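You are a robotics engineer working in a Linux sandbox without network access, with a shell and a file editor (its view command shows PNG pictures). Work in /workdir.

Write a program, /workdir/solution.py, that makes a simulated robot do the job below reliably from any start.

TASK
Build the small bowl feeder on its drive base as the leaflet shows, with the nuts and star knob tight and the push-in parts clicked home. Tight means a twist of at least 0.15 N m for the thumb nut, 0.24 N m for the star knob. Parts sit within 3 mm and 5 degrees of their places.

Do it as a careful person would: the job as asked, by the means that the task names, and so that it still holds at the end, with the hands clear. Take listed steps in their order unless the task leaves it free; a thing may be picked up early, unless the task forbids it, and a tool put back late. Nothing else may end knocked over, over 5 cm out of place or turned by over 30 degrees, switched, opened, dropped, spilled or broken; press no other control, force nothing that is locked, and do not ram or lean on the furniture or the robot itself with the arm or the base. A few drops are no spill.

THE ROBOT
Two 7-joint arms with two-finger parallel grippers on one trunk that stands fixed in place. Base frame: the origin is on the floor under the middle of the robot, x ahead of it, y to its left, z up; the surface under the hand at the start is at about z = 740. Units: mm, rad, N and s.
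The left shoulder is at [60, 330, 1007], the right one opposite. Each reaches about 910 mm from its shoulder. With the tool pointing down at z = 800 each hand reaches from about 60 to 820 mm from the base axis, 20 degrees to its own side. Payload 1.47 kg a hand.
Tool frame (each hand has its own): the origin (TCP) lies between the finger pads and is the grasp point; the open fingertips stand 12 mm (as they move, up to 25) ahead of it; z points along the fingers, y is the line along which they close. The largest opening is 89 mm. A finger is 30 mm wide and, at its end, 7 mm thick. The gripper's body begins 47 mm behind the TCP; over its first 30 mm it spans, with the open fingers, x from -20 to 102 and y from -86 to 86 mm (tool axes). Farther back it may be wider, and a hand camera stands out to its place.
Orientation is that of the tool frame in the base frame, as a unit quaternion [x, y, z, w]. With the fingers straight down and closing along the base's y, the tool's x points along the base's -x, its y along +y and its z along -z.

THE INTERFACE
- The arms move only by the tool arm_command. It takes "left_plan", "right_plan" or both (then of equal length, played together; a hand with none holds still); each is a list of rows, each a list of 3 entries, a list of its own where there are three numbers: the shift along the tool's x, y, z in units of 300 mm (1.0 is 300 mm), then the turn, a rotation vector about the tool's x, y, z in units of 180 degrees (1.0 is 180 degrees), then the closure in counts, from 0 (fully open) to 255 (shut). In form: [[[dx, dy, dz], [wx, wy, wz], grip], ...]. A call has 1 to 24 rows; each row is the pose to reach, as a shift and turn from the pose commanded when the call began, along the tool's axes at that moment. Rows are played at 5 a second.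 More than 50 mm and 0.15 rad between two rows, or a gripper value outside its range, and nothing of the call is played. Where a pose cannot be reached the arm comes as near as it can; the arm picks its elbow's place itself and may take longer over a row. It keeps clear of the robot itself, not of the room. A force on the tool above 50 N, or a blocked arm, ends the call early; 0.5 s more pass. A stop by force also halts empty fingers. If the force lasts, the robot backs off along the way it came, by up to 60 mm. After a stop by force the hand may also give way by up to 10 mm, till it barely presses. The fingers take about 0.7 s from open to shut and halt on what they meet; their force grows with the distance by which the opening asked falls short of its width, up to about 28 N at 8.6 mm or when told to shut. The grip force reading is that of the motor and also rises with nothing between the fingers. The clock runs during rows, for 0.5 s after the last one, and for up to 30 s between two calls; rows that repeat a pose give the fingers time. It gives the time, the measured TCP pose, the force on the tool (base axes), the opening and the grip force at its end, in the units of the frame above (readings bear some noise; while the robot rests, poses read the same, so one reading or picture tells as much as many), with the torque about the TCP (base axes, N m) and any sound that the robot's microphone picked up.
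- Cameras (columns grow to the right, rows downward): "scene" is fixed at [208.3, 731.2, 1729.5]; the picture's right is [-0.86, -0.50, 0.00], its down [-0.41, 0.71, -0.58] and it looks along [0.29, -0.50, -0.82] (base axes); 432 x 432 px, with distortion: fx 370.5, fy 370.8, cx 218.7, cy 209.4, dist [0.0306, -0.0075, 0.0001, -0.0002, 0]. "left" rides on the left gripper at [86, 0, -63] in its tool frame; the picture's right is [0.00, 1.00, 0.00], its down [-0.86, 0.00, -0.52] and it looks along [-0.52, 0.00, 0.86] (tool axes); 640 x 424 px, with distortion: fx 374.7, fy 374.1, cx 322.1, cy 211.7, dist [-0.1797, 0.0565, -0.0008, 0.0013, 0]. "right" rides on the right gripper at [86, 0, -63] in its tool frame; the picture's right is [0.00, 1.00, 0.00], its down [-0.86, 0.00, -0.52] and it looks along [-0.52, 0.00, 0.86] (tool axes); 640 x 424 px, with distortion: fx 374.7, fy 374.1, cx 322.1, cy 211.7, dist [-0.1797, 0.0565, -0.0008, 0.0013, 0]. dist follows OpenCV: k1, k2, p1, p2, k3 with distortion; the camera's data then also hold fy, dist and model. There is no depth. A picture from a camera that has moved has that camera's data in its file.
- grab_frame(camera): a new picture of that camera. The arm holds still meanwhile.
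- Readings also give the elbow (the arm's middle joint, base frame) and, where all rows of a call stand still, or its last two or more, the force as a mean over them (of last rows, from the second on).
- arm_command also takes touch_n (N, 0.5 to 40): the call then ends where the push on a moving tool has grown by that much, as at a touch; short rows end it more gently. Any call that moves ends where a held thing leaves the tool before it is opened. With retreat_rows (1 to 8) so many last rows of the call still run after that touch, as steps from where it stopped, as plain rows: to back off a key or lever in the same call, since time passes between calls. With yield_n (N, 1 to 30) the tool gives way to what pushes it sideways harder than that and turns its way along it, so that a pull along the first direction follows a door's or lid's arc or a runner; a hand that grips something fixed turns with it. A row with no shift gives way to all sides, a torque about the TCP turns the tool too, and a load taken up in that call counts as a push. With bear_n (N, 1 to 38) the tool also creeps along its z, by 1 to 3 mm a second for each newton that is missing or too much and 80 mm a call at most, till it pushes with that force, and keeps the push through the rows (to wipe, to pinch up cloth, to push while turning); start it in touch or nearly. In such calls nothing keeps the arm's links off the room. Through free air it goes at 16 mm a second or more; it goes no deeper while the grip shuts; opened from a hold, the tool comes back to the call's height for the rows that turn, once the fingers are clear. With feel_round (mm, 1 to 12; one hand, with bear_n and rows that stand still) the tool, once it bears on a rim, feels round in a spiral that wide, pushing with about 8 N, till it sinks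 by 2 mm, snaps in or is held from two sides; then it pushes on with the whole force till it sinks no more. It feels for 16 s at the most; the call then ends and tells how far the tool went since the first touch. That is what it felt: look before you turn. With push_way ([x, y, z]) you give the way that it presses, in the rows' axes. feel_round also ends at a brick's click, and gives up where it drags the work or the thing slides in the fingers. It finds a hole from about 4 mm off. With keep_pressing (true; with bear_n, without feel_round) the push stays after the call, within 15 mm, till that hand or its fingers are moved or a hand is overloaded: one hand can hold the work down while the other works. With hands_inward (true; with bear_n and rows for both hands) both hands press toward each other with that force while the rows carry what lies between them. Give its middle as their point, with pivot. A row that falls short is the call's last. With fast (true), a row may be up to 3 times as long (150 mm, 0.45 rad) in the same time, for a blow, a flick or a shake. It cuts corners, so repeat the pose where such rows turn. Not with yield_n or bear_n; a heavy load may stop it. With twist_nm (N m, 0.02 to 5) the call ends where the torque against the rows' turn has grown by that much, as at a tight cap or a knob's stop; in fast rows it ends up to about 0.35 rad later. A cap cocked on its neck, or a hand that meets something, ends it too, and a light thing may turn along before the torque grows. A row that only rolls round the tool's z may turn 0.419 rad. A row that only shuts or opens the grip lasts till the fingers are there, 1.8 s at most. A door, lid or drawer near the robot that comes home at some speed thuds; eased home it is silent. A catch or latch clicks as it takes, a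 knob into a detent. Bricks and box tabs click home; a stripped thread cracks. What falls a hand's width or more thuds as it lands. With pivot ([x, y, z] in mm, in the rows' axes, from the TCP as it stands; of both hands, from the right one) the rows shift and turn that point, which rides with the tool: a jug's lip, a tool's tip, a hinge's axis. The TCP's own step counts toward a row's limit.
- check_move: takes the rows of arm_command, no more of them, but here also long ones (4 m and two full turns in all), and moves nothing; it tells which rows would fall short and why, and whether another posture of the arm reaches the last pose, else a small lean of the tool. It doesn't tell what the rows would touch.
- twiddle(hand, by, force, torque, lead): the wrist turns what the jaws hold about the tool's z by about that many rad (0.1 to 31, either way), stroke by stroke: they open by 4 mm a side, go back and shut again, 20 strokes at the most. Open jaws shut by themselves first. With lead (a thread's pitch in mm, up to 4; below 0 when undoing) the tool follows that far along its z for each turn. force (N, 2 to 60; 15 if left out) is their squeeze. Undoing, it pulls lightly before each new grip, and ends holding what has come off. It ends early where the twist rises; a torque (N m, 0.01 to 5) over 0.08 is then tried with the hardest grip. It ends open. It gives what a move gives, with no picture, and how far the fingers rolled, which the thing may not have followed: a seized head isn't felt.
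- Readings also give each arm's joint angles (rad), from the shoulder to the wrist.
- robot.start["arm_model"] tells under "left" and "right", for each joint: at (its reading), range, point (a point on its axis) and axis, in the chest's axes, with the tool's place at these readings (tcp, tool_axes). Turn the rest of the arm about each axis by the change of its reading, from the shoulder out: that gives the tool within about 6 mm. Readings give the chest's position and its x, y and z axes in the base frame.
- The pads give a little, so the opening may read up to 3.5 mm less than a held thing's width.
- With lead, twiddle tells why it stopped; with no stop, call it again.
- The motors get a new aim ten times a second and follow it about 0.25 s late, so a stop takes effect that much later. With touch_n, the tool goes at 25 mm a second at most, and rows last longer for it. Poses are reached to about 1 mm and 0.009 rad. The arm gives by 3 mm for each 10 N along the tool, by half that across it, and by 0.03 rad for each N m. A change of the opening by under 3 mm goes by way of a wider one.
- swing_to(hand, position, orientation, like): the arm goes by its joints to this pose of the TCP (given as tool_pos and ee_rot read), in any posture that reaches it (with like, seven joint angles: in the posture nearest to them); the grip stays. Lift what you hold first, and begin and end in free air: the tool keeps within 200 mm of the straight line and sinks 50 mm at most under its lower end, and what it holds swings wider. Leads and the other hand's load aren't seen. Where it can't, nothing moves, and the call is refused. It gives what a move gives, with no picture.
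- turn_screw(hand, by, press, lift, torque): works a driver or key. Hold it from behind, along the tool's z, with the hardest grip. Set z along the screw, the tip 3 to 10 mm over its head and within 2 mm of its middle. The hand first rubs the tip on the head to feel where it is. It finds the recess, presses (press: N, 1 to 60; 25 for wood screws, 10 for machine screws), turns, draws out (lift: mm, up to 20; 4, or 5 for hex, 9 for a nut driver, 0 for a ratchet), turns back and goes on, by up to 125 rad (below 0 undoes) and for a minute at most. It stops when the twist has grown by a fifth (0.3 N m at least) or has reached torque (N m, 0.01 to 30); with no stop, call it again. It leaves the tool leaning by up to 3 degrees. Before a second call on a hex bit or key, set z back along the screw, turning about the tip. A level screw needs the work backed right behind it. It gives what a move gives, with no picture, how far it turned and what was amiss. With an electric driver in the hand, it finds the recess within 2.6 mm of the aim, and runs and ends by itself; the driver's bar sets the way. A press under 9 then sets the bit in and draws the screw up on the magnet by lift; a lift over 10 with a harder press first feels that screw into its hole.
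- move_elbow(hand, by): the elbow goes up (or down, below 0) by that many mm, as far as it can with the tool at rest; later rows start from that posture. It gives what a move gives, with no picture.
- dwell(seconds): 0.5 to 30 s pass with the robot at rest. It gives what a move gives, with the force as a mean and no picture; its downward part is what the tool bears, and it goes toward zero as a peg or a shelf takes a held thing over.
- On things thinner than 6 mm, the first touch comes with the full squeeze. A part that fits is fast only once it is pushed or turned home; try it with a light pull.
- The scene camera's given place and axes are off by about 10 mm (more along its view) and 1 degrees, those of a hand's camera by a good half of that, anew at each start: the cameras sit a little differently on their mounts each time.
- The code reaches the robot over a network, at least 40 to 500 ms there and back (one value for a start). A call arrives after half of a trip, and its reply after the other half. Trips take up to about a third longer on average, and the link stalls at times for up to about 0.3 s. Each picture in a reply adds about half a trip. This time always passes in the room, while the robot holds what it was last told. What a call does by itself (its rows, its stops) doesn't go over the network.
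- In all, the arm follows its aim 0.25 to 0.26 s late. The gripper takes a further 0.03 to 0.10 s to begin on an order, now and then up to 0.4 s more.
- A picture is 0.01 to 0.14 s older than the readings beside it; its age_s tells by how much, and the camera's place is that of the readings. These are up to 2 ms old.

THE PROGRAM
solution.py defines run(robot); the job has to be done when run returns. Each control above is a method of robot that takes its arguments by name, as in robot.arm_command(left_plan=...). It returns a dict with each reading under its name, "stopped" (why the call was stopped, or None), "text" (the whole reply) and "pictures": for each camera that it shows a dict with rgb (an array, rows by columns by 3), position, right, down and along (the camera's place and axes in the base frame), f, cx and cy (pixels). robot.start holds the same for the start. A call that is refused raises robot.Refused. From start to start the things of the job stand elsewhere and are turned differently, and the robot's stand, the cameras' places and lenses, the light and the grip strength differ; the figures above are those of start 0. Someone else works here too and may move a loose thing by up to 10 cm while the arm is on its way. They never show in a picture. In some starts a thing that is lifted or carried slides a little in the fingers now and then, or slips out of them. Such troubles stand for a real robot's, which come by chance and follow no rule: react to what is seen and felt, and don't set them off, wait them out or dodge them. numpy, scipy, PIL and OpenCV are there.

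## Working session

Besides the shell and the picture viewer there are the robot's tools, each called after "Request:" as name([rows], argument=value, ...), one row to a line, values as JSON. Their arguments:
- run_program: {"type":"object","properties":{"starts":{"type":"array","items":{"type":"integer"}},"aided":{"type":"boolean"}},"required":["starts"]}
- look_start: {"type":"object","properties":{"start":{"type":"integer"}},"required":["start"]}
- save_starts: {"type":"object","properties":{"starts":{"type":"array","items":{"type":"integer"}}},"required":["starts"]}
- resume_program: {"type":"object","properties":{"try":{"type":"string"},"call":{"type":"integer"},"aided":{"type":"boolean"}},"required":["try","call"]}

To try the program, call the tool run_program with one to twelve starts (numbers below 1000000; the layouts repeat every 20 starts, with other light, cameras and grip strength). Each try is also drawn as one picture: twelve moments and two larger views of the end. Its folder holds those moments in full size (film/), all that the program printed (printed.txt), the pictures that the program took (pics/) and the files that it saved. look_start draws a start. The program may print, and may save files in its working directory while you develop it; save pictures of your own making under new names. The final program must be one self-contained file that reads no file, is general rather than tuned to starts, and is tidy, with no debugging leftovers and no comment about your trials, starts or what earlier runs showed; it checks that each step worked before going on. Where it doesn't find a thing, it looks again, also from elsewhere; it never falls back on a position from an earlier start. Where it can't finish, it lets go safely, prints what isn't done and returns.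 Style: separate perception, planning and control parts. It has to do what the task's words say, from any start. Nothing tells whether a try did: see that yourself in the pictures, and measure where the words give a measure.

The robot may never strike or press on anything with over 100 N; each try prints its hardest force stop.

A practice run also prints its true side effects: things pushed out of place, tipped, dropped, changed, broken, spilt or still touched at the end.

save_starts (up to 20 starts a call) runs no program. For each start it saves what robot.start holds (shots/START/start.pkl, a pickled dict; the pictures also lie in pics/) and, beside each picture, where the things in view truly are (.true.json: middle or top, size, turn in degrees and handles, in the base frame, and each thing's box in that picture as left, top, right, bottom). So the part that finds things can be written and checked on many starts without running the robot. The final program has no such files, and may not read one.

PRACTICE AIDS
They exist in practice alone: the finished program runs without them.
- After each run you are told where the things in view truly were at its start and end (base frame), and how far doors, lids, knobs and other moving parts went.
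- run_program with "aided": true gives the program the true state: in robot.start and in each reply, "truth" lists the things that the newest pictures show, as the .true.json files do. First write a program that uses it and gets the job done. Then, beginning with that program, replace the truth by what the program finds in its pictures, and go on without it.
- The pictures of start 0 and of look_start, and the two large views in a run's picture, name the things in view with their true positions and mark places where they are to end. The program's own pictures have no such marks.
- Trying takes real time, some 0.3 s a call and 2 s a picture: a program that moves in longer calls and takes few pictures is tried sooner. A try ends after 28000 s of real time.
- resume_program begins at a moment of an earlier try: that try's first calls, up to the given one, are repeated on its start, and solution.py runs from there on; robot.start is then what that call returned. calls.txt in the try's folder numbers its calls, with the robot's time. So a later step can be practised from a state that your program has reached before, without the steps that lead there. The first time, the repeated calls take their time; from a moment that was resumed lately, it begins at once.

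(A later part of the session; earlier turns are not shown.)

```bash
cd /workdir && cut -c1-170 runs/017_start9/trace.txt | head -75
```

```text
  39    97 survey [ 208. -752.  932.  564.] base 0.36 leaflet 0.89 coil 0.65 bowl 0.63 plate 0.61 rack 0.56 cone 0.79 rail 0.69 switch 0.59 pack 0.54 pack 0.52 pack 0.45 
  39    97 pick speed knob [ 346.2 -413.5    0. ] tilt 0 yaw 1 right cost 0.0 grip 0.0 lean 0 -> 0 to [ 448.  -214.9   46.2] tilt 0 yaw -90
  42   135   confirm speed knob pic 15 [ 0.2 -0.3  0. ] 0.60
  47   142   gripped 22.9
  49   146   held pic 16 [ 0.  0. -1.] [-0. -0. -0.] 0.46 705
  53   152    call arm_command snap stopped in row 7 (right hand): the force on the tool changed by as much as was asked; the  
  53   152     feel 3 [-0.2 -0.3  1.1] F [2.0, 0.7, -2.9] w 22.9 latched
  56   154     height 1.2 (1.1) 0.65
  56   154     seated speed knob pic 17 [-0.  -0.7  0. ] 0.60 535
  56   154   inspect [-0.  -0.7 -0. ] angle 0.0  (np.True_, np.True_) latched
  56   154 ## speed knob: fitted
  56   154 pick fuse [ 558.2 -281.2   -0. ] tilt 0 yaw 4 right cost 1.6 grip 0.0 lean 0 -> 0 to [ 493.  -214.9   45.2] tilt 0 yaw 135
  59   162   confirm fuse pic 18 [-0.3 -0.1  0. ] 0.53
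  64   169   gripped 16.7
  66   173   held pic 19 [-0.   0.  -0.5] [ 0. -0. -0.] 0.41 328
  70   177     feel 3 [-0.  -0.7 11.2] F [-0.8, -0.4, -0.4] w 16.7 
  75   182     feel 3 [ 1.5 -0.  12.2] F [-0.7, 0.2, 0.1] w 16.7 
  80   188     feel 3 [ 0.7  0.4 11.5] F [0.0, -0.9, 1.3] w 16.7 
  85   193     feel 3 [-0.2  0.5  7.5] F [1.0, 0.6, -2.0] w 16.7 
  86   195     feel 8 [-0.1  0.3  5.6] F [1.7, 0.0, -1.5] w 16.7 
  87   198    call arm_command snap stopped in row 8 (right hand): the force on the tool changed by as much as was asked; the  
  87   198     feel 12 [-0.1  0.4  1.2] F [0.8, -0.5, 1.5] w 16.7 latched
  90   200     height 0.3 (1.2) 0.57
  90   200     seated fuse pic 20 [-0.3  0.3  0. ] 0.58 184
  90   200   inspect [-0.3  0.3  0. ] angle 0.0  (np.True_, np.True_) latched
  90   200 ## fuse: fitted
  90   200 pick relay [ 309.7 -143.    -0. ] tilt 0 yaw -109 right cost 0.2 grip 0.0 lean 0 -> 0 to [ 538.  -214.9   45.6] tilt 0 yaw -180
  92   206   confirm relay pic 21 [ 0.  -0.7  0. ] 0.66
  97   213   gripped 28.0
  99   217   held pic 22 [ 0.   0.  -1.2] [-0. -0.  0.] 0.38 685
 103   221     feel 3 [-0.8 -0.   8.5] F [-2.1, -1.2, -1.5] w 28.0 
 108   226     feel 3 [1.  0.1 9.7] F [-0.7, 0.4, -0.7] w 28.0 
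 113   231     feel 3 [-0.6  0.2  8.7] F [-1.6, -1.7, -0.9] w 28.0 
 118   236     feel 3 [-0.5 -0.   8.7] F [0.2, -0.1, -0.8] w 28.0 
 123   241     feel 3 [-0.7 -0.1  9. ] F [-0.2, -0.3, 0.1] w 28.0 
 128   246     feel 3 [ 0.9 -0.4  9.7] F [-0.3, -0.4, 0.1] w 28.0 
 133   251     feel 3 [ 1.8 -0.6  9.6] F [-0.2, 0.7, 1.0] w 28.0 
 138   256     feel 3 [1.4 1.4 9.8] F [-0.9, -0.9, -0.2] w 28.0 
 143   262     feel 3 [0.5 2.3 9.6] F [-1.6, 0.7, 0.6] w 28.0 
 148   267     feel 3 [-0.8  2.4  9.5] F [-1.4, 0.0, -0.2] w 28.0 
 153   272     feel 3 [-1.1  0.4  8.4] F [2.7, -1.3, -0.5] w 28.0 
 158   277     feel 3 [-0.9 -0.1  9.1] F [0.8, 0.5, -0.7] w 28.0 
 163   282     feel 3 [-1.1 -0.2  7.8] F [2.2, 2.6, -1.3] w 28.0 
 168   288     feel 3 [-0.6 -0.   9. ] F [-0.3, 0.9, -0.9] w 28.0 
 173   293     feel 3 [ 0.5 -1.8  9.7] F [-1.3, -0.1, -0.6] w 28.0 
 178   298     feel 3 [ 1.6 -1.2  9.5] F [-0.9, -0.4, 0.1] w 28.0 
 179   298 ## relay: the relay did not find its seat; setting it down
 182   306   held pic 23 [ 0. -0.  0.] [-0. -0.  0.] 0.39 685
 183   309     feel 2.5 [   9.7 -436.7  -44.3] F [0.1, -0.2, 1.0] w 28.0 
 186   311   set down [ 548.  -651.2    0. ] tilt 0 yaw 151 0.62 
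 186   311 pick relay [ 548.  -651.2    0. ] tilt 0 yaw 151 right cost 0.4 grip 0.3 lean 0 -> 0 to [ 538.  -214.9   45.6] tilt 0 yaw 0
 188   316   confirm relay pic 25 [ 0.4  0.  -0. ] 0.58
 189   319     feel 5 [  10.4 -436.2  -45.1] F [0.5, 0.5, 0.0] w 30.8 
 193   323   gripped 22.1
 196   330   held pic 26 [ 0.   0.  -0.9] [ 0. -0.  0.] 0.35 623
 200   335     feel 3 [ 0.1 -0.   7.3] F [0.0, -0.1, 0.0] w 22.1 
 205   340     feel 3 [-0.   0.2  7.2] F [-0.2, 0.6, -1.4] w 22.1 
 210   346     feel 3 [-0.3  0.2  7.8] F [-1.2, -0.1, -0.1] w 22.1 
 215   351     feel 3 [-0.1  0.2  8.4] F [0.5, -0.7, -0.8] w 22.1 
 220   356     feel 3 [-0.1 -0.1  7.1] F [1.6, 1.8, -0.8] w 22.1 
 225   361     feel 3 [-0.1 -0.   7.4] F [-0.8, 0.8, -1.4] w 22.1 
 230   366     feel 3 [2.2 0.8 9.2] F [0.0, 0.9, 0.7] w 22.1 
 235   371     feel 3 [1.8 0.4 9.3] F [-0.6, 0.2, 0.4] w 22.1 
 240   376     feel 3 [1.3 2.  9.4] F [-0.7, -0.8, -1.1] w 22.1 
 245   381     feel 3 [-0.6  1.3  9.3] F [0.8, -1.3, 0.2] w 22.1 
 250   386     feel 3 [-0.3 -0.   7.4] F [1.0, -0.6, -0.7] w 22.1 
 255   392     feel 3 [-1.7 -0.   9.3] F [-0.2, -0.6, -0.6] w 22.1 
 260   397     feel 3 [-1.5 -0.9  9.3] F [-0.8, 0.0, 1.3] w 22.1 
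 265   402     feel 3 [ 0.1 -2.3  9.3] F [0.3, 0.0, 0.8] w 22.1 
 270   407     feel 3 [ 1.4 -2.1  9.2] F [-0.2, 0.8, 1.1] w 22.1 
 275   412     feel 3 [ 1.2 -1.4  9.3] F [0.0, -0.5, 0.9] w 22.1 
 276   413 ## relay: the relay did not find its seat; setting it down
 279   422   held pic 27 [-0.   0.  -0.8] [-0.  0.  0.] 0.33 627
 280   424     feel 2.5 [  10.5 -438.3  -44.7] F [0.1, 0.2, 1.0] w 22.1 
 283   427   set down [ 549.4 -652.1   -0. ] tilt 0 yaw 61 0.62 
```

View /workdir/runs/017_start0/film.png

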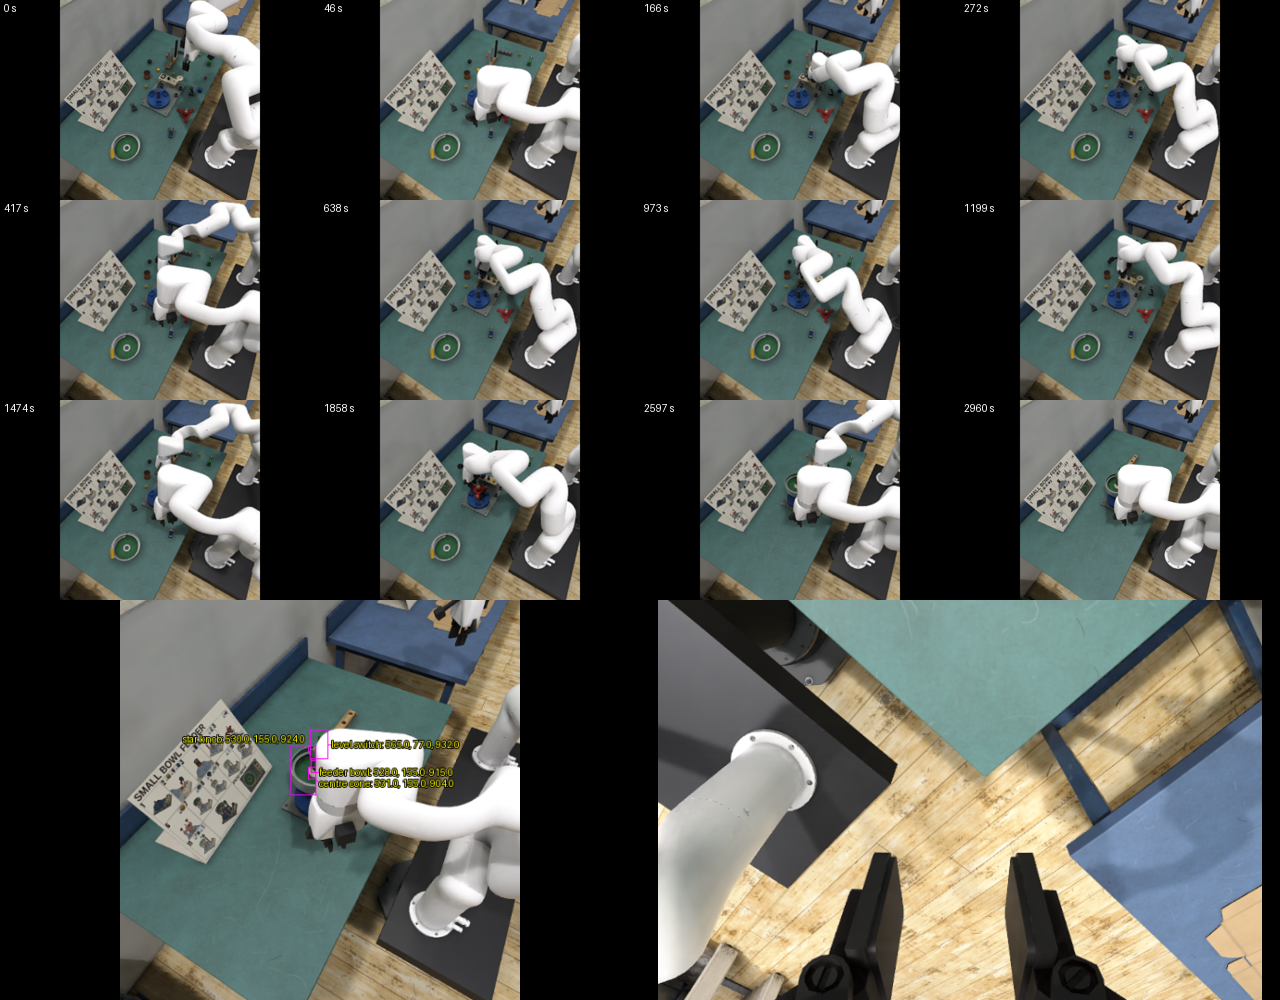

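```bash
cd /workdir && awk '$2>1395' runs/017_start0/trace.txt | cut -c1-150 | sed 's/stopped in row.*//; s/np\.//g' | grep -v "seated.* 0\.[0-9]* [0-9]\{1,2\}$" | head -230
```

```text
1067  1399   held pic 60 [ 0.   0.  -0.1] [ 0.  0. -0.] 0.35 608
1068  1402     feel 2.5 [-228.2 -180.9  -44.8] F [-0.5, -0.7, 0.1] w 22.3 
1071  1404   set down [ 359.9 -195.5   -0. ] tilt 0 yaw 31 0.61 
1071  1404 pick relay [ 359.9 -195.5   -0. ] tilt 0 yaw 31 right cost 4.4 grip 0.3 lean 0 -> 0 to [588.1 -14.6  45.6] tilt 0 yaw -180
1074  1416 ## relay: the relay is not where it was; trying again
1074  1416   relocate relay pic 63 [ 359.9 -195.5   -0. ] tilt 0 yaw 31
1084  1439     identify relay [ 361.7 -107.     0.4] tilt 0 yaw 30 0.66
1084  1439     identify relay [305.5 -93.  210. ] tilt 128 yaw -88 0.04
1084  1439     identify relay [449.5 -87.4 173.2] tilt 83 yaw -27 0.07
1084  1439     identify relay [ 348.5 -271.5  246.2] tilt 175 yaw 0 0.00
1084  1439     identify relay [490.1  51.1  91.7] tilt 56 yaw -34 0.28
1084  1439   relocated relay [ 361.7 -107.     0.4] tilt 0 yaw 30 pic 65
1084  1439 pick relay [ 361.7 -107.     0.4] tilt 0 yaw 30 right cost 4.4 grip 0.3 lean 0 -> 0 to [588.1 -14.6  45.6] tilt 0 yaw -180
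1086  1454   confirm relay pic 66 [-0.1  0.  -0. ] 0.67
1087  1458     feel 5 [-227.   -92.   -45.3] F [0.1, -0.2, -0.1] w 31.5 
1091  1462   gripped 22.0
1093  1466   held pic 67 [-0.  -0.   5.5] [0. 0. 0.] 0.34 621
1097  1471     feel 3 [-0.5  0.2  1.5] F [-0.2, 1.1, -1.4] w 22.0 
1098  1473     feel 8 [-0.4  0.5  0.8] F [-4.0, -2.2, 5.8] w 22.0 
1099  1474     feel 12 [-0.2  0.2 -0.6] F [-6.0, -2.3, 11.4] w 22.0 
1100  1476    call arm_command snap  
1100  1476     feel 16 [-0.4  0.2 -4.9] F [-5.8, -2.9, 15.4] w 22.0 latched
1103  1479     height 0.4 (-4.9) 0.55
1103  1479     seated relay pic 68 [-0.3 -0.3 -0. ] 0.60 308
1103  1479   inspect [-0.3 -0.3 -0. ] angle 0.1  (True_, True_) latched
1103  1479 ## relay: fitted
1103  1479 pick magnet coil [708.8  14.8   0. ] tilt 0 yaw -2 right cost 1.2 grip 0.0 lean -15 -> -15 to [529.9 155.3  40.2] tilt 0 yaw -135
1106  1486   confirm magnet coil pic 69 [-0.1 -0.4 -0. ] 0.74
1111  1495   gripped 47.2
1113  1499   held pic 70 [ 0.1  0.  -0.3] [-0.  0. -0.] 0.48 1506
1117  1507     feel 3 [-0.5 -0.7 11.4] F [-0.3, 0.0, -3.1] w 47.2 
1118  1509     feel 3 [0.7 0.4 0.4] F [0.4, -0.9, -1.9] w 47.2 
1119  1510     feel 8 [0.9 0.3 0.3] F [0.1, -1.4, 3.9] w 47.2 
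1122  1513     height -0.8 (0.3) 0.57
1122  1513     seated magnet coil pic 71 [ 0.4  0.2 -0. ] 0.68 1063
1122  1513   inspect [ 0.4  0.2 -0. ] angle 0.0  (True_, True_) 
1122  1513 ## magnet coil: fitted
1122  1513 pick spring pack [632.6 299.5  -0. ] tilt 0 yaw 57 left cost 0.8 grip 0.0 lean 0 -> 0 to [581.9 155.4  40.2] tilt 0 yaw -90
1127  1526   confirm spring pack pic 72 [ 0.3 -0.3  0. ] 0.72
1132  1534   gripped 22.0
1135  1542   held pic 73 [ 0.  -0.  -0.4] [-0. -0.  0.] 0.44 1026
1139  1549     feel 3 [ 0.1  0.3 -0.2] F [0.2, 0.4, -2.6] w 22.0 
1140  1550     feel 8 [ 0.3  0.4 -0.2] F [0.9, -0.6, -0.3] w 22.0 
1143  1552     height -0.9 (-0.2) 0.55
1143  1552     seated spring pack pic 74 [0.2 0.5 0. ] 0.55 655
1143  1552   inspect [-0.4  0.2  0. ] angle 0.1  (True_, True_) 
1143  1552 ## spring pack: fitted
1143  1552 pick spring pack [339.2 341.9   0. ] tilt 0 yaw -74 left cost 1.3 grip 0.0 lean 0 -> 0 to [503.8 200.3  40.2] tilt 0 yaw 30
1147  1559   confirm spring pack pic 75 [-0.1  0.   0. ] 0.66
1152  1567   gripped 22.1
1155  1577   held pic 76 [-0.  -0.  -0.5] [-0. -0.  0.] 0.45 1028
1155  1577     seated spring pack pic 76 [-0.5 -0.3 -0. ] 0.77 598
1159  1583     feel 3 [0.2 0.5 0.2] F [-0.2, -1.1, -2.2] w 22.1 
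1160  1584     feel 8 [0.3 0.3 0.2] F [0.7, -0.5, -1.8] w 22.1 
1163  1587     height -0.3 (0.2) 0.63
1163  1587     seated spring pack pic 77 [ 0.  -0.1  0. ] 0.64 654
1163  1587     seated spring pack pic 77 [-0.1  0.   0. ] 0.75 565
1163  1587   inspect [ 0.2 -0.4 -0. ] angle 0.5  (True_, True_) 
1163  1587 ## spring pack: fitted
1163  1587 pick spring pack [353.5  -2.1  -0. ] tilt 0 yaw 7 right cost 0.5 grip 0.0 lean 0 -> 0 to [503.9 110.2  40.2] tilt 0 yaw 150
1168  1599   confirm spring pack pic 78 [-0.2  0.2 -0. ] 0.68
1173  1607   gripped 22.0
1176  1614   held pic 79 [-0.   0.   0.1] [-0.  0. -0.] 0.46 980
1176  1614     seated spring pack pic 79 [0.2 0.3 0. ] 0.75 548
1176  1614     seated spring pack pic 79 [ 0.1  0.4 -0. ] 0.60 988
1180  1619     feel 3 [ 0.5 -0.3 11.4] F [0.0, -0.5, -2.4] w 22.0 
1181  1621     feel 5 [ 0.3 -0.4 11.3] F [-0.2, 0.8, -2.1] w 22.0 
1186  1626     feel 3 [ 0.5 -0.4 11.3] F [0.2, 0.1, -1.8] w 22.0 
1187  1629     feel 5 [ 0.4 -0.7 -0.4] F [-0.4, 0.6, -2.1] w 22.0 
1188  1630     feel 8 [ 0.7  0.  -0.4] F [-1.7, -2.2, 5.0] w 22.0 
1191  1633     height 0.4 (-0.4) 0.61
1191  1633     seated spring pack pic 80 [ 0.2 -0.3 -0. ] 0.64 535
1191  1633     seated spring pack pic 80 [-0.2 -0.1  0. ] 0.72 512
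1191  1633     seated spring pack pic 80 [-0.2 -0.  -0. ] 0.60 794
1191  1633   inspect [-0.5  0.7 -0. ] angle 1.0  (True_, True_) 
1191  1633 ## spring pack: fitted
1191  1633 pick armature plate [321.7 162.6   0. ] tilt 0 yaw -122 left cost 0.1 grip 0.0 lean 0 -> 0 to [529.8 155.5 116.2] tilt 0 yaw -7
1194  1644   confirm armature plate pic 81 [0.3 0.1 0. ] 0.60
1199  1653   gripped 37.6
1201  1657   held pic 82 [-0.  -0.  -0.6] [ 0. -0. -0.] 0.35 2538
1201  1657     seated spring pack pic 82 [ 0.7  0.2 -0. ] 0.55 619
1201  1657     seated spring pack pic 82 [ 1.2 -0.1 -0. ] 0.65 596
1205  1665     feel 3 [-0.3  0.5  0.4] F [-0.2, 0.3, -4.9] w 37.6 
1206  1667     feel 8 [-0.4  0.7  0.4] F [1.4, -0.5, -4.8] w 37.6 
1209  1669     height 1.8 (0.4) 0.47
1209  1669     seated armature plate pic 83 [-0.2  0.3  0. ] 0.50 2153
1209  1669     seated spring pack pic 83 [-0.1  0.3  0. ] 0.62 418
1209  1669     seated spring pack pic 83 [-0.1  0.5  0. ] 0.52 279
1209  1669     seated spring pack pic 83 [ 0.4  0.  -0. ] 0.75 136
1209  1669   inspect [0.2 0.3 1.8] angle 0.6  (True_, True_) 
1209  1669 ## armature plate: fitted
1209  1669 pick thumb nut [664.4 102.5   0. ] tilt 0 yaw -0 left cost 0.1 grip 0.0 lean 0 -> 0 to [582.3 149.1 124.1] tilt 0 yaw 179
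1211  1676   confirm thumb nut pic 84 [-0.2 -0.   0. ] 0.63
1216  1684   gripped 21.8
1218  1687   held pic 85 [-0.  -0.  -0.5] [0. 0. 0.] 0.65 366
1218  1687     seated spring pack pic 85 [-0.3 -0.5  0. ] 0.55 529
1218  1687     seated armature plate pic 85 [ 2.3  0.7 -0. ] 0.46 924
1218  1687     seated spring pack pic 85 [ 0.7 -0.2  0. ] 0.82 113
1222  1693     feel 3 [-0.3 -0.   6.3] F [0.7, -0.6, 0.6] w 21.8 
1225  1695     height 6.1 (6.3) 0.65
1225  1695     seated thumb nut pic 86 [ 0.  -0.1 -0. ] 0.65 280
1225  1695     seated spring pack pic 86 [-0.2 -0.5 -0. ] 0.55 229
1225  1695     seated spring pack pic 86 [-0.3  0.1  0. ] 0.56 347
1225  1695     seated armature plate pic 86 [-0.5  0.  -0. ] 0.56 1211
1225  1695     seated spring pack pic 86 [0.3 0.  0. ] 0.75 161
1225  1695   inspect [-0.4  0.6  6.1] angle 0.0  (True_, False_) 
1231  1764    call twiddle None  18.675
1235  1833    call twiddle None  18.85
1239  1858    call twiddle None the twist at the wrist rose to the torque asked for 0.908
1241  1859     height -0.1 (0.0) 0.51
1241  1859     seated thumb nut pic 87 [-0.1 -0.5 -0. ] 0.64 280
1241  1859     seated spring pack pic 87 [-0.   0.2  0. ] 0.53 215
1241  1859     seated spring pack pic 87 [-0.1 -0.4 -0. ] 0.53 409
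1241  1859     seated armature plate pic 87 [ 0.1 -1.6 -0. ] 0.54 1202
1241  1859   inspect [-0.1  0.2 -0. ] angle 0.0  (True_, True_) 
1241  1859 ## thumb nut: fitted
1241  1859 pick thumb nut [ 549.5 -109.3    0. ] tilt 0 yaw 5 left cost 1.5 grip 0.0 lean 0 -> 0 to [509.6 204.2 124.1] tilt 0 yaw 120
1243  1865   confirm thumb nut pic 88 [-0.2  0.3  0. ] 0.57
1249  1873   gripped 20.9
1252  1879   held pic 89 [ 0.   0.  -0.6] [-0.  0.  0.] 0.56 331
1252  1879     seated spring pack pic 89 [-0.1 -0.2 -0. ] 0.45 353
1252  1879     seated armature plate pic 89 [-1.5 -0.3 -0. ] 0.40 2992
1252  1879     seated spring pack pic 89 [ 0.3 -0.1 -0. ] 0.69 109
1256  1885     feel 3 [0.4 0.1 6.2] F [-0.3, -0.4, 0.3] w 20.9 
1259  1887     height 5.7 (6.2) 0.57
1259  1887     seated thumb nut pic 90 [ 0.5  0.3 -0. ] 0.80 279
1259  1887     seated spring pack pic 90 [0.3 0.1 0. ] 0.47 290
1259  1887     seated armature plate pic 90 [0.1 0.2 0. ] 0.44 2510
1259  1887   inspect [0.4 0.5 5.7] angle 0.0  (True_, False_) 
1265  1956    call twiddle None  18.151
1269  2028    call twiddle None  18.85
1273  2054    call twiddle None the twist at the wrist rose to the torque asked for 1.082
1275  2055     height -0.6 (0.0) 0.52
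1275  2055     seated thumb nut pic 91 [ 0.2 -0.8 -0. ] 0.70 277
1275  2055     seated spring pack pic 91 [-0.3 -0.2  0. ] 0.54 198
1275  2055     seated armature plate pic 91 [ 0.6  1.  -0. ] 0.38 2313
1275  2055     seated spring pack pic 91 [-0.  -0.6 -0. ] 0.57 259
1275  2055   inspect [-0.3 -0.3 -0. ] angle 0.0  (True_, True_) 
1275  2055 ## thumb nut: fitted
1275  2055 pick thumb nut [ 453.2 -406.4   -0. ] tilt 0 yaw 1 right cost 0.3 grip 0.0 lean 0 -> 0 to [498.8 113.6 124.1] tilt 0 yaw -135
1278  2064   confirm thumb nut pic 92 [-0.1 -0.2 -0. ] 0.75
1284  2072   gripped 20.8
1287  2080   held pic 93 [-0.   0.  -0.7] [-0.  0. -0.] 0.54 365
1287  2080     seated spring pack pic 93 [-0.4 -0.2  0. ] 0.62 148
1287  2080     seated armature plate pic 93 [-0.6 -0.1 -0. ] 0.42 2914
1291  2085     feel 3 [ 0.2 -0.  12. ] F [0.4, 0.1, 0.5] w 20.8 
1296  2090     feel 3 [ 1.9  0.2 13.5] F [0.2, -0.3, -1.1] w 20.8 
1301  2096     feel 3 [-0.1  0.6 12. ] F [0.4, 0.0, -0.2] w 20.8 
1306  2102     feel 3 [-0.6 -0.1  6.3] F [-0.2, -0.3, -1.7] w 20.8 
1309  2104     height 6.9 (6.3) 0.64
1309  2104     seated thumb nut pic 94 [-0.2  0.2 -0. ] 0.67 288
1309  2104     seated spring pack pic 94 [-0.  -0.4 -0. ] 0.65 104
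1309  2104     seated armature plate pic 94 [-0.2 -0.3 -0. ] 0.47 2433
1309  2104   inspect [-0.8 -0.4  6.9] angle 0.0  (True_, False_) 
1317  2175    call twiddle None  18.675
1321  2246    call twiddle None  18.675
1325  2271    call twiddle None the twist at the wrist rose to the torque asked for 0.908
1327  2273     height 0.2 (0.0) 0.54
1327  2273     seated thumb nut pic 95 [-0.5  0.2 -0. ] 0.71 285
1327  2273     seated armature plate pic 95 [-0.3  0.1  0. ] 0.47 2444
1327  2273   inspect [-0.5 -0.3 -0. ] angle 0.0  (True_, True_) 
1327  2273 ## thumb nut: fitted
1327  2273 pick feeder bowl [524. 535.  -0.] tilt 0 yaw 133 left cost 1.9 grip 0.0 lean 0 -> 0 to [530.2 155.2 148.1] tilt 0 yaw -89
1330  2284   confirm feeder bowl pic 96 [ 0.1 -0.1  0. ] 0.55
1335  2292   gripped 5.6
1338  2301   held pic 97 [ 0.8 -1.5  1. ] [ 1.3 -0.1 -0.5] 0.50 3104
1338  2301     seated armature plate pic 97 [-0.7 -0.9  0. ] 0.43 120
1342  2308     feel 3 [ 0.4  0.3 11.4] F [-0.3, -0.5, -4.5] w 5.6 
1343  2310     feel 3 [-0.1 -0.6  0.4] F [0.4, 0.5, -4.2] w 5.6 
1344  2312     feel 8 [-0.1 -0.6 -0.7] F [-0.6, 0.0, -1.4] w 5.6 
1347  2315     height 0.1 (0.1) 0.46
1347  2315     seated feeder bowl pic 98 [-0.2  0.3 -0. ] 0.55 3908
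1347  2315     seated armature plate pic 98 [-0.7 -0.6  0. ] 0.59 225
1347  2315   inspect [-0.1  0.1  0. ] angle 0.8  (True_, True_) 
1347  2315 ## feeder bowl: fitted
1347  2315 pick centre cone [488.2 -95.7   0. ] tilt 0 yaw -1 left cost 0.0 grip 0.0 lean 0 -> 0 to [529.5 154.7 158. ] tilt 0 yaw 120
1351  2325   confirm centre cone pic 99 [ 0.2  0.3 -0. ] 0.80
1356  2333   gripped 51.6
1358  2338   held pic 100 [ 0.   0.  -0.5] [ 0. -0.  0.] 0.57 1262
1358  2338     seated armature plate pic 100 [1.6 1.2 0. ] 0.58 109
1362  2344     feel 3 [-0.1 -0.3 12.1] F [1.4, 0.5, 0.1] w 51.6 
1363  2346     feel 3 [1.  0.3 0.2] F [-0.2, 0.4, -0.5] w 51.6 
1364  2348     feel 8 [0.7 0.5 0.1] F [0.4, 0.1, 0.9] w 51.6 
1367  2350     height 0.2 (0.1) 0.36
1367  2350     seated centre cone pic 101 [0.9 0.6 0. ] 0.79 960
1367  2350   inspect [ 0.5 -0.  -0. ] angle 0.0  (True_, True_) 
1367  2350 ## centre cone: fitted
1367  2350 pick star knob [ 772.5 -123.8   -0. ] tilt 0 yaw -177 right cost 1.4 grip 0.0 lean -15 -> -15 to [529.5 154.7 169.8] tilt 0 yaw -120
1370  2360   confirm star knob pic 102 [ 0.3 -0.3  0. ] 0.48
1375  2368   gripped 36.1
1378  2375   held pic 103 [ 0.2  0.  -0.6] [-0. -0. -0.] 0.36 1162
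1382  2380     feel 3 [0.5 0.  8.2] F [0.1, 0.5, 1.3] w 36.1 
1385  2383     height 6.9 (8.2) 0.52
1385  2383     height 5.8 (8.2) 0.20
1385  2383     height 8.0 (8.2) 0.22
1385  2383     seated star knob pic 104 [ 0.2 -0.1 -0. ] 0.58 838
1385  2383   inspect [-0.2 -0.7  6.9] angle 0.0  (True_, False_) 
1393  2464    call twiddle None  18.85
1397  2528    call twiddle None  15.533
1401  2564    call twiddle None the twist at the wrist rose to the torque asked for 3.368
1403  2566     height -1.0 (0.0) 0.41
1403  2566     height -4.9 (0.0) 0.18
1403  2566     height -3.0 (0.0) 0.16
1403  2566     seated star knob pic 105 [ 0.8 -0.1 -0. ] 0.47 809
1403  2566   inspect [ 0.4 -0.7 -0. ] angle 27.5  (True_, True_) 
1403  2566 ## star knob: fitted
1403  2566 pick rail pillar [ 615.4 -149.6    4. ] tilt 0 yaw -0 right cost 0.0 grip 0.0 lean 0 -> 0 to [438.4  70.2  12. ] tilt 0 yaw -135
1408  2577   confirm rail pillar pic 106 [-0.1  0.1 -0. ] 0.59
1413  2585   gripped 15.7
1415  2590   held pic 107 [ 0.  -0.  -0.1] [-0.  0. -0.] 0.27 638
1419  2597     feel 3 [ 0.1 -0.5  1.4] F [0.9, 0.2, -0.1] w 15.7 
1420  2598    call arm_command snap 
1420  2598     feel 8 [-0.   0.3  0.4] F [-0.4, -0.2, -0.1] w 15.7 latched
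1423  2601     height -0.8 (0.4) 0.49
1423  2601     seated rail pillar pic 108 [-0.1  0.4 -0. ] 0.52 366
1423  2601   inspect [-0.5  0.4  0. ] angle 0.2  (True_, True_) latched
1423  2601 ## rail pillar: fitted
1423  2601 pick rail pillar [ 615.3 -209.6    4. ] tilt 0 yaw -0 right cost 0.0 grip 0.0 lean 0 -> 0 to [438.4   0.2  12. ] tilt 0 yaw 165
1425  2607   confirm rail pillar pic 109 [-0.  -0.5 -0. ] 0.67
1431  2616   gripped 16.0
1433  2620   held pic 110 [ 0.  -0.  -0.6] [ 0. -0. -0.] 0.54 619
1433  2620     seated rail pillar pic 110 [-0.2 -0.4 -0. ] 0.77 525
1437  2627     feel 3 [-0.4  0.6  1.7] F [0.2, -0.9, -0.7] w 16.0 
1438  2628    call arm_command snap 
1438  2628     feel 8 [0.2 0.2 0.6] F [2.3, -2.1, -1.3] w 16.0 latched
1441  2630     height -1.4 (0.6) 0.58
1441  2630     seated rail pillar pic 111 [ 0.  0. -0.] 0.57 382
1441  2630     seated rail pillar pic 111 [0.1 0.4 0. ] 0.81 408
1441  2630   inspect [-0.5  0.1  0. ] angle 0.4  (True_, True_) latched
1441  2630 ## rail pillar: fitted
```

```bash
cd /workdir && awk '$2>2630' runs/017_start0/trace.txt | cut -c1-150 | sed 's/stopped in row.*//; s/np\.//g' | grep -v "seated rail pillar" | head -130; sed -n '1222,1241p' runs/017_start0/calls.txt | tr '\n' ';'
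```

```text
1443  2637   confirm feed rail pic 112 [-0.2 -0.   0. ] 0.67
1448  2644   gripped 37.7
1451  2653   held pic 113 [-0.  -0.   0.9] [-0. -0. -0.] 0.55 2290
1455  2659     feel 3 [ 0.4 -0.4  1.6] F [-1.3, 1.1, -3.7] w 37.7 
1456  2661     feel 8 [ 0.4 -0.8 -1.5] F [-0.7, 1.1, -2.9] w 37.7 
1459  2663     height -0.7 (-1.5) 0.66
1459  2663     seated feed rail pic 114 [ 0.2 -0.2 -0. ] 0.70 2315
1459  2663   inspect [ 0.3  0.7 -0. ] angle 0.1  (True_, True_) 
1459  2663 ## feed rail: fitted
1459  2663 pick rail sensor [ 681.8 -254.1    0. ] tilt 0 yaw 108 right cost 2.7 grip 0.3 lean 15 -> 15 to [437.7  34.9 186.2] tilt 0 yaw -90
1461  2671   confirm rail sensor pic 115 [ 0.7 -0.7  0. ] 0.57
1466  2678   gripped 16.0
1469  2685   held pic 116 [-0.1  0.  -0.3] [ 0. -0. -0.] 0.29 382
1469  2685     seated feed rail pic 116 [-1.4  0.2 -0. ] 0.51 1746
1473  2691     feel 3 [ 0.2 -0.9  4.1] F [1.0, 0.5, -0.1] w 16.0 
1474  2693    call arm_command snap 
1474  2693     feel 5 [-0.4 -0.3 -0.8] F [-0.4, -0.4, 1.0] w 16.0 latched
1475  2694     feel 8 [-0.3 -0.1 -0.8] F [-2.2, -2.8, 6.9] w 16.0 latched
1478  2697     height 2.6 (-0.8) 0.45
1478  2697     seated rail sensor pic 117 [ 0.  -0.1 -0. ] 0.45 230
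1478  2697     seated feed rail pic 117 [ 0.6 -0.2 -0. ] 0.43 1629
1478  2697   inspect [ 0.3 -0.7  2.6] angle 0.8  (True_, False_) latched
1478  2697 pick rail sensor [436.3  34.9 188.8] tilt 0 yaw -91 left cost 0.0 grip 0.0 lean 0 -> 0 to [436.8  34.8 186.2] tilt 0 yaw 90
1481  2707   confirm rail sensor pic 118 [ 3.4 -2.2 -0. ] 0.58
1487  2715   gripped 12.5
1489  2716   held pic 119 [-0.   0.   1.6] [-0.  0.  0.] 0.22 346
1489  2716     seated feed rail pic 119 [-0.7 -1.3  0. ] 0.19 1396
1493  2722     feel 3 [-0.  -0.2  2.8] F [1.4, -3.0, -4.3] w 12.0 
1494  2723     feel 8 [-0.1 -0.3  2.6] F [0.9, -2.4, -3.6] w 12.0 
1495  2725     feel 12 [-0.2 -0.5  2.5] F [0.2, -1.1, -1.5] w 12.0 
1496  2727     feel 16 [-0.4 -0.6  2.4] F [-2.5, -0.6, 10.3] w 12.0 
1497  2729     feel 20 [ 0.1 -0.8  2.3] F [-8.2, 5.8, 25.9] w 12.0 
1499  2733 ## rail sensor: the left arm did not get through: out of reach; trying again
1499  2733 pick rail sensor [437.3  34.  188.5] tilt 1 yaw 90 left cost 0.1 grip 0.0 lean -1 -> 0 to [436.8  34.8 186.2] tilt 0 yaw 90
1501  2735   confirm rail sensor pic 120 [ 0.9 -0.3  0. ] 0.63
1506  2742   gripped 12.1
1508  2744   held pic 121 [-0.   0.   0.8] [-0.  0.  0.] 0.19 349
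1508  2744     seated feed rail pic 121 [-1.   0.4  0. ] 0.21 1337
1511  2748    call arm_command pop  
1512  2749     feel 3 [-0.4  1.5  8.9] F [0.8, -0.3, 0.1] w 12.1 
1517  2754     feel 3 [0.8 0.5 9.1] F [-1.4, -1.4, -0.3] w 12.1 
1522  2759     feel 3 [-0.1  0.8  8.8] F [0.7, 0.8, 0.4] w 12.1 
1527  2765     feel 3 [-0.   1.1  8.6] F [1.0, 0.0, -0.3] w 12.1 
1532  2771    call arm_command snap 
1532  2771     feel 3 [-1.3 -1.   2.2] F [1.4, -2.4, -2.4] w 12.1 latched
1533  2772     feel 8 [-1.2 -1.1  2.2] F [0.7, -0.4, -1.4] w 12.1 latched
1534  2775     feel 12 [-1.2 -1.1  2.2] F [0.1, -0.4, -1.8] w 12.1 latched
1535  2776     feel 16 [-1.1 -1.3  2.2] F [-1.8, 1.1, 11.1] w 12.1 latched
1536  2779    call arm_command pop 
1536  2779     feel 20 [-0.5 -1.2  2.9] F [1.4, 0.6, -0.3] w 12.1 
1537  2780    call arm_command snap  
1539  2781     height 2.6 (2.9) 0.25
1539  2781     seated rail sensor pic 122 [-2.6 -0.2  0. ] 0.44 225
1539  2781     seated feed rail pic 122 [ 1.1  0.8 -0. ] 0.49 1821
1539  2781   inspect [ 0.6 -2.8  2.6] angle 2.4  (False_, False_) latched
1539  2781 pick rail sensor [434.2  34.6 188.8] tilt 0 yaw 92 right cost 1.5 grip 0.0 lean 0 -> 0 to [ 440. -176.    0.] tilt 0 yaw -120
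1542  2793 ## rail sensor: the rail sensor is not where it was; trying again
1542  2793   relocate rail sensor pic 124 [434.2  34.6 188.8] tilt 0 yaw 92
1553  2817     identify rail sensor [437.4  35.5 186.6] tilt 8 yaw 90 0.57
1553  2817     identify rail sensor [496.7 147.4  96.3] tilt 131 yaw -77 0.22
1553  2817     identify rail sensor [482.2 138.  107.8] tilt 129 yaw -166 0.21
1553  2817     identify rail sensor [473.1 130.1 117.2] tilt 155 yaw -143 0.21
1553  2817     identify rail sensor [442.   47.  212.3] tilt 130 yaw -42 0.29
1560  2857     identify rail sensor [437.4  34.9 186.7] tilt 9 yaw 91 0.58
1560  2857   relocated rail sensor [437.4  34.9 186.7] tilt 9 yaw 91 pic 129
1560  2857 pick rail sensor [437.4  34.9 186.7] tilt 9 yaw 91 left cost 1.4 grip 0.0 lean -9 -> 0 to [438.   35.6 186.2] tilt 0 yaw 90
1562  2868   confirm rail sensor pic 130 [ 0.1  0.1 -0. ] 0.56
1567  2875   gripped 11.9
1568  2876    call arm_command pop  
1569  2876   held pic 131 [ 0.  -0.  -0.4] [-0.  0.  0.] 0.32 349
1569  2876     seated feed rail pic 131 [-0.2 -0.1 -0. ] 0.42 1390
1573  2882    call arm_command snap 
1573  2882     feel 3 [-0.5 -0.3  0.1] F [-1.1, 0.0, -1.1] w 11.9 latched
1574  2883     feel 8 [-0.7 -0.2 -0.3] F [-0.8, -1.2, 3.1] w 11.9 latched
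1577  2886     height 0.1 (-0.3) 0.38
1577  2886     seated rail sensor pic 132 [ 0.7 -0.1 -0. ] 0.58 204
1577  2886     seated feed rail pic 132 [ 0.3  0.2 -0. ] 0.65 1768
1577  2886   inspect [-0.1  1.4 -0. ] angle 1.4  (True_, True_) latched
1577  2886 ## rail sensor: fitted
1577  2886 pick square post [ 615.2 -269.6    4. ] tilt 0 yaw -0 right cost 0.1 grip 0.0 lean 0 -> 0 to [565.   50.3  12. ] tilt 0 yaw -90
1580  2894   confirm square post pic 133 [-0.4  0.5 -0. ] 0.78
1585  2902   gripped 13.9
1588  2908   held pic 134 [-0.   0.  -0.1] [ 0.  0. -0.] 0.36 533
1592  2914     feel 3 [ 0.5 -0.5 12. ] F [0.4, 0.9, -0.8] w 13.9 
1593  2916     feel 3 [ 0.  -0.3  0.1] F [0.2, 0.4, 0.7] w 13.9 
1594  2918     feel 8 [0.2 0.6 0.2] F [0.1, -0.8, 5.5] w 13.9 
1597  2920     height -0.5 (0.2) 0.48
1597  2920     seated square post pic 135 [ 0.1 -0.3 -0. ] 0.48 338
1597  2920   inspect [ 0.2 -0.1 -0. ] angle 0.5  (True_, True_) 
1597  2920 ## square post: fitted
1597  2920 pick level switch [ 347.7 -341.1    0. ] tilt 0 yaw -83 right cost 0.8 grip 0.0 lean 0 -> 0 to [565.   49.9 170. ] tilt 0 yaw 90
1599  2927   confirm level switch pic 136 [-0.3 -0.3  0. ] 0.67
1605  2935   gripped 28.0
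1608  2943   held pic 137 [-0.   0.   0.1] [ 0. -0. -0.] 0.46 1018
1608  2943     seated square post pic 137 [0.5 0.2 0. ] 0.59 242
1612  2950     feel 3 [-0.4  0.6  0.1] F [-1.0, 0.7, 0.3] w 28.0 
1613  2951     feel 8 [1.  0.5 0.2] F [0.0, 0.1, 7.2] w 28.0 
1616  2954     height -0.1 (0.2) 0.36
1616  2954     seated level switch pic 138 [-0.6 -0.1 -0. ] 0.61 1203
1616  2954     seated square post pic 138 [-0.1  0.3 -0. ] 0.56 138
1616  2954   inspect [-0.1  0.1 -0. ] angle 0.9  (True_, True_) 
1616  2954 ## level switch: fitted
1617  2960 ## The feeder is built.
1222 1692.9 s arm_command;1223 1693.9 s arm_command;1224 1695.2 s arm_command;1225 1695.3 s grab_frame;1226 1698.6 s arm_command;1227 1701.5 s arm_command;1228 1702.5 s arm_command;1229 1703.6 s arm_command;1230 1704.6 s arm_command;1231 1764.1 s twiddle;1232 1765.1 s arm_command;1233 1766.2 s arm_command;1234 1767.2 s arm_command;1235 1832.9 s twiddle;1236 1833.9 s arm_command;1237 1835.0 s arm_command;1238 1836.0 s arm_command;1239 1857.9 s twiddle;1240 1859.1 s arm_command;1241 1859.2 s grab_frame;
```

```bash
cd /workdir && cat > dev/tr.sh <<'E'
#!/bin/bash
# tr.sh RUN from to [extra grep -v]
awk -v a=$2 -v b=$3 '$2>=a && $2<=b' runs/$1/trace.txt | sed 's/stopped in row.*//; s/np\.//g; s/  */ /g; s/call arm_command//; s/^ *//' | grep -v "${4:-XXXX}" | cut -c1-170
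E
chmod +x dev/tr.sh; dev/tr.sh 017_start2 1040 1760 "seated\|confirm\|height\|fitted" | head -120
```

```text
726 1044 feel 3 [-0. -1.1 6.6] F [2.7, 3.0, -1.2] w 21.8 
727 1046 feel 5 [ 0.3 -1. 5.5] F [-0.5, 2.2, 0.2] w 21.8 
728 1048 feel 8 [ 0.2 -1.1 5.3] F [-0.5, 0.2, 0.7] w 21.8 
729 1050 feel 12 [ 0.1 -1. 4. ] F [0.0, 0.8, -1.7] w 21.8 
730 1052 feel 16 [ 0.2 -1.1 1.9] F [-0.1, 2.3, -2.5] w 21.8 
731 1054  snap 
731 1054 feel 20 [ 0.2 -1.1 1. ] F [-6.2, 0.2, 11.2] w 21.8 latched
734 1057 inspect [-0.2 -1.1 -0. ] angle 0.9 (True_, True_) latched
734 1057 pick magnet coil [558.1 214.6 0. ] tilt 0 yaw 0 left cost 0.0 grip 0.0 lean 0 -> 0 to [479.9 55.2 40.2] tilt 0 yaw 120
743 1077 gripped 45.1
745 1081 held pic 56 [ 0. 0. -1.1] [-0. 0. -0.] 0.32 1459
749 1089 feel 3 [-0.6 0.2 11.7] F [-0.9, -0.2, -3.1] w 45.1 
750 1091 feel 3 [ 0.4 -0.4 0.9] F [-0.1, -0.2, -2.2] w 45.1 
751 1092 feel 8 [ 0.3 -0.4 0.8] F [0.9, 0.9, -1.8] w 45.1 
754 1095 inspect [0.2 0.1 0. ] angle 0.0 (True_, True_) 
754 1095 pick spring pack [371. 221. -0.] tilt 0 yaw -162 left cost 0.3 grip 0.0 lean 0 -> 0 to [531.9 55.2 40.2] tilt 0 yaw -90
762 1110 gripped 22.0
764 1114 held pic 59 [ 0. 0. -1.3] [-0. 0. 0.] 0.17 1152
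768 1120 feel 3 [ 1.5 -0.6 14.1] F [1.0, -0.5, -1.5] w 22.0 
773 1125 feel 3 [ 0.6 0.3 14.3] F [-0.5, -0.4, -2.1] w 22.0 
778 1131 feel 3 [ 1. 0.5 14.1] F [0.9, 0.0, -1.5] w 22.0 
783 1136 feel 3 [-0.5 0.2 14.4] F [0.4, -0.3, -2.0] w 22.0 
788 1142 feel 3 [-1.4 -0.3 14.2] F [-0.1, -0.3, -2.8] w 22.0 
793 1148 feel 3 [-0.3 -0.7 14.2] F [0.0, -0.1, -1.2] w 22.0 
798 1153 feel 3 [ 2.2 -0. 14.3] F [-0.2, 0.5, -1.9] w 22.0 
803 1159 feel 3 [ 1. 1.4 14.3] F [0.4, -0.1, -1.7] w 22.0 
808 1165 feel 3 [0.6 3. 4.5] F [-0.2, 0.6, -2.8] w 22.0 
809 1167 feel 8 [0.4 3.2 1.2] F [0.2, 0.4, -1.9] w 22.0 
812 1169 inspect [ 0.6 -0.1 -0. ] angle 0.4 (True_, True_) 
812 1169 pick spring pack [290.4 69.6 -0. ] tilt 0 yaw -164 left cost 0.6 grip 0.0 lean 0 -> 0 to [453.9 100.2 40.2] tilt 0 yaw 30
819 1182 gripped 22.3
822 1190 held pic 62 [-0. 0. 9.6] [ 0. 0. -0.] 0.15 1068
826 1195 feel 3 [ 0.7 -0.6 13.6] F [-0.4, -0.2, -2.1] w 22.3 
831 1201 feel 3 [ 0.4 -0.1 11.9] F [-0.3, -0.2, -1.4] w 22.3 
836 1206 feel 3 [-0.2 0.9 11.8] F [-0.7, 0.1, -1.1] w 22.3 
841 1212 feel 3 [-1.3 0.8 12. ] F [-0.9, -0.7, -1.9] w 22.3 
846 1218 feel 3 [-0.7 0.1 12. ] F [0.3, -0.1, -2.0] w 22.3 
851 1223 feel 3 [-0.7 -1.1 14.3] F [-1.0, -0.5, -1.9] w 22.3 
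856 1229 feel 3 [ 2. 0.2 14.4] F [0.8, -0.4, -1.5] w 22.3 
861 1234 feel 3 [ 1.6 0.8 14.5] F [-0.6, -0.2, -2.6] w 22.3 
866 1240 feel 3 [ 0.4 1.9 14.2] F [0.7, 0.3, -1.5] w 22.3 
871 1246 feel 3 [ 0.2 2. 14.6] F [0.6, -0.3, -2.3] w 22.3 
876 1251 feel 3 [-1. 0.3 14.4] F [0.7, -0.2, -1.5] w 22.3 
881 1256 feel 3 [-1.9 0.3 14.3] F [-0.3, -0.1, -2.2] w 22.3 
886 1262 feel 3 [-1.1 -0.9 14.3] F [-0.5, -0.5, -1.0] w 22.3 
891 1267 feel 3 [-1.6 -1.6 13.9] F [0.0, 0.0, -1.4] w 22.3 
896 1273 feel 3 [ 1.2 -1.7 15.2] F [0.7, 0.1, -3.2] w 22.3 
901 1278 feel 3 [ 1. -0.6 14.4] F [0.6, -0.3, -2.6] w 22.3 
902 1279 ## spring pack: the spring pack did not find its seat; setting it down
905 1286 held pic 63 [ 0. 0. -1.5] [ 0. 0. -0.] 0.25 1161
906 1289 feel 2.5 [-17.6 111.6 -37.7] F [0.7, -0.1, -2.6] w 22.3 
909 1291 set down [442.8 214.6 0. ] tilt 0 yaw 150 0.58 
909 1291 pick spring pack [442.8 214.6 0. ] tilt 0 yaw 150 right cost 0.4 grip 0.0 lean 0 -> 0 to [453.9 100.2 40.2] tilt 0 yaw 30
913 1304 feel 5 [-22. 114.7 -39.6] F [0.0, -0.1, -0.8] w 30.8 
917 1309 gripped 21.9
919 1314 held pic 66 [ 0. -0. -0.3] [-0. 0. -0.] 0.58 947
923 1320 feel 3 [-0.4 -0.1 -0. ] F [0.7, 0.0, -1.8] w 21.9 
924 1322 feel 8 [-0.1 0.2 -0.1] F [-0.6, -1.5, 5.9] w 21.9 
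927 1325 inspect [-0.1 -0.6 -0. ] angle 0.3 (True_, True_) 
927 1325 pick spring pack [263. 256.9 -0. ] tilt 0 yaw -118 left cost 1.4 grip 0.0 lean 15 -> 15 to [453.9 10.2 40.2] tilt 0 yaw 150
935 1344 gripped 22.0
937 1350 held pic 69 [-0. -0. -0.1] [-0. -0. 0.] 0.33 1238
941 1356 feel 3 [-0.2 0.3 0. ] F [-0.2, 1.2, -1.1] w 22.0 
942 1358 feel 8 [-0.4 0.3 -0.1] F [0.1, 0.2, -2.2] w 22.0 
945 1360 inspect [-0.1 0.2 -0. ] angle 0.4 (True_, True_) 
945 1360 pick armature plate [296.4 391.6 0. ] tilt 0 yaw -152 left cost 0.2 grip 0.0 lean 0 -> 0 to [480. 55.1 116.2] tilt 0 yaw 112
955 1381 gripped 37.5
957 1386 held pic 72 [ 0. -0. 0.9] [-0. -0. 0.] 0.16 2565
961 1392 feel 3 [ 0.8 -0.2 22.3] F [0.2, -0.2, -4.8] w 37.0 
966 1398 feel 3 [ 1.4 -1.1 22.3] F [0.4, 0.4, -5.6] w 37.0 
971 1403 feel 3 [ 0.2 0.7 22.4] F [-0.2, -0.5, -4.5] w 37.0 
976 1409 feel 3 [-0.8 0.4 22.4] F [0.0, 0.4, -5.3] w 37.0 
981 1414 feel 3 [ 0.1 -0.8 22.7] F [-0.1, 0.1, -5.4] w 37.0 
986 1420 feel 3 [ 0.1 -1.3 22.4] F [-0.2, -0.1, -6.2] w 37.0 
991 1425 feel 3 [ 2.3 -0.7 22.6] F [0.1, 1.1, -5.5] w 37.0 
996 1430 feel 3 [ 1.3 1.7 22.5] F [0.6, 0.4, -4.8] w 37.0 
1001 1436 feel 3 [ 0.6 1.6 22.6] F [0.3, -0.9, -5.3] w 37.0 
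1006 1441 feel 3 [-0.1 1.3 22.5] F [-0.8, -0.2, -4.8] w 37.0 
1011 1447 feel 3 [-1.1 1.6 22.3] F [-0.9, 0.7, -5.6] w 37.0 
1016 1452 feel 3 [-1.7 -1. 22.3] F [0.2, -0.4, -5.2] w 37.0 
1021 1458 feel 3 [-1.2 -1.4 22.5] F [-0.8, 0.0, -5.0] w 37.0 
1026 1463 feel 3 [ 0.6 -1.1 22.4] F [0.3, 0.9, -5.2] w 37.0 
1031 1469 feel 3 [ 0.1 -1.5 22.5] F [0.3, 0.4, -5.6] w 37.0 
1036 1474 feel 3 [ 1.1 -1.6 22.7] F [0.7, -0.4, -4.6] w 37.0 
1037 1475 ## armature plate: the armature plate did not find its seat; setting it down
1040 1485 held pic 73 [-0. -0. 0.9] [ 0. -0. -0.] 0.17 2542
1041 1488 feel 2.5 [-145.1 485.5 -114.4] F [-1.2, -0.1, -5.8] w 37.0 
1044 1491 set down [335.1 540.2 -0. ] tilt 0 yaw 125 0.52 
1044 1491 pick armature plate [335.1 540.2 -0. ] tilt 0 yaw 125 left cost 0.2 grip 0.0 lean 0 -> 0 to [479.9 54.8 116.2] tilt 0 yaw -8
1048 1500 feel 5 [-146.4 487.1 -115.7] F [-0.4, -0.3, -0.8] w 48.0 
1052 1505 gripped 38.0
1055 1512 held pic 76 [-0. -0. 12.1] [0. 0. 0.] 0.17 2507
1059 1518 feel 3 [ 2.1 -0.6 21.8] F [-0.3, -0.8, -5.5] w 37.4 
1064 1524 feel 3 [ 1.8 -0.2 21.7] F [0.1, 0.1, -5.3] w 37.4 
1069 1530 feel 3 [ 0.4 0.3 21.6] F [0.1, -0.4, -5.0] w 37.4 
1074 1535 feel 3 [-0.6 0.6 21.5] F [-0.1, -1.5, -4.9] w 37.4 
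1079 1541 feel 3 [-1.1 -0. 21.4] F [0.6, -0.3, -5.3] w 37.4 
1084 1546 feel 3 [ 0.8 -0.4 21.7] F [-0.9, -0.6, -6.1] w 37.4 
1089 1552 feel 3 [ 1.3 0.3 21.5] F [0.6, -0.8, -4.7] w 37.4 
1094 1557 feel 3 [ 1.6 0.6 21.5] F [-0.8, -0.5, -5.4] w 37.4 
1099 1563 feel 3 [ 0.6 0.8 21.4] F [-0.5, -0.5, -5.9] w 37.4 
1104 1568 feel 3 [-0.4 1.7 21.4] F [0.5, -0.6, -5.7] w 37.4 
1109 1574 feel 3 [-2. 0.9 21.3] F [0.0, 0.4, -4.7] w 37.4 
1114 1580 feel 3 [-1.3 -0.5 21.5] F [-0.4, -0.4, -5.4] w 37.4 
1119 1585 feel 3 [-1.3 -1.7 21.4] F [-0.5, 0.5, -4.3] w 37.4 
1124 1591 feel 3 [-0.2 -1.8 21.4] F [-0.2, 0.0, -4.9] w 37.4 
1129 1596 feel 3 [ 1.4 -2.2 21.5] F [-0.4, 0.1, -4.4] w 37.4 
1134 1602 feel 3 [ 1.9 -0.7 21.4] F [0.8, -0.1, -4.7] w 37.4 
1135 1603 ## armature plate: the armature plate did not find its seat; setting it down
1138 1613 held pic 77 [-0. 0. 1.1] [0. 0. 0.] 0.19 2471
1139 1617 feel 2.5 [-142.8 485.8 -115.6] F [-0.3, -0.1, -5.5] w 37.4 
1142 1620 set down [338.4 541.9 0. ] tilt 0 yaw 129 0.30 lost
1142 1620 relocate armature plate pic 79 [338.4 541.9 0. ] tilt 0 yaw 129
1149 1638 identify armature plate [338.5 542.1 0.3] tilt 0 yaw 19 0.66
1149 1638 identify armature plate [154.3 585.4 314.5] tilt 101 yaw -116 0.00
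1149 1638 relocated armature plate [338.5 542.1 0.3] tilt 0 yaw 19 pic 81
1149 1638 pick armature plate [338.5 542.1 0.3] tilt 0 yaw 19 left cost 0.2 grip 0.0 lean 0 -> 0 to [479.9 55. 116.2] tilt 0 yaw 112
1153 1658 feel 5 [-139.4 485.6 -115.6] F [-1.1, -0.3, 0.2] w 47.8 
1157 1663 gripped 37.5
1160 1670 held pic 83 [ 0. 0. -0.7] [-0. -0. 0.] 0.25 2591
```

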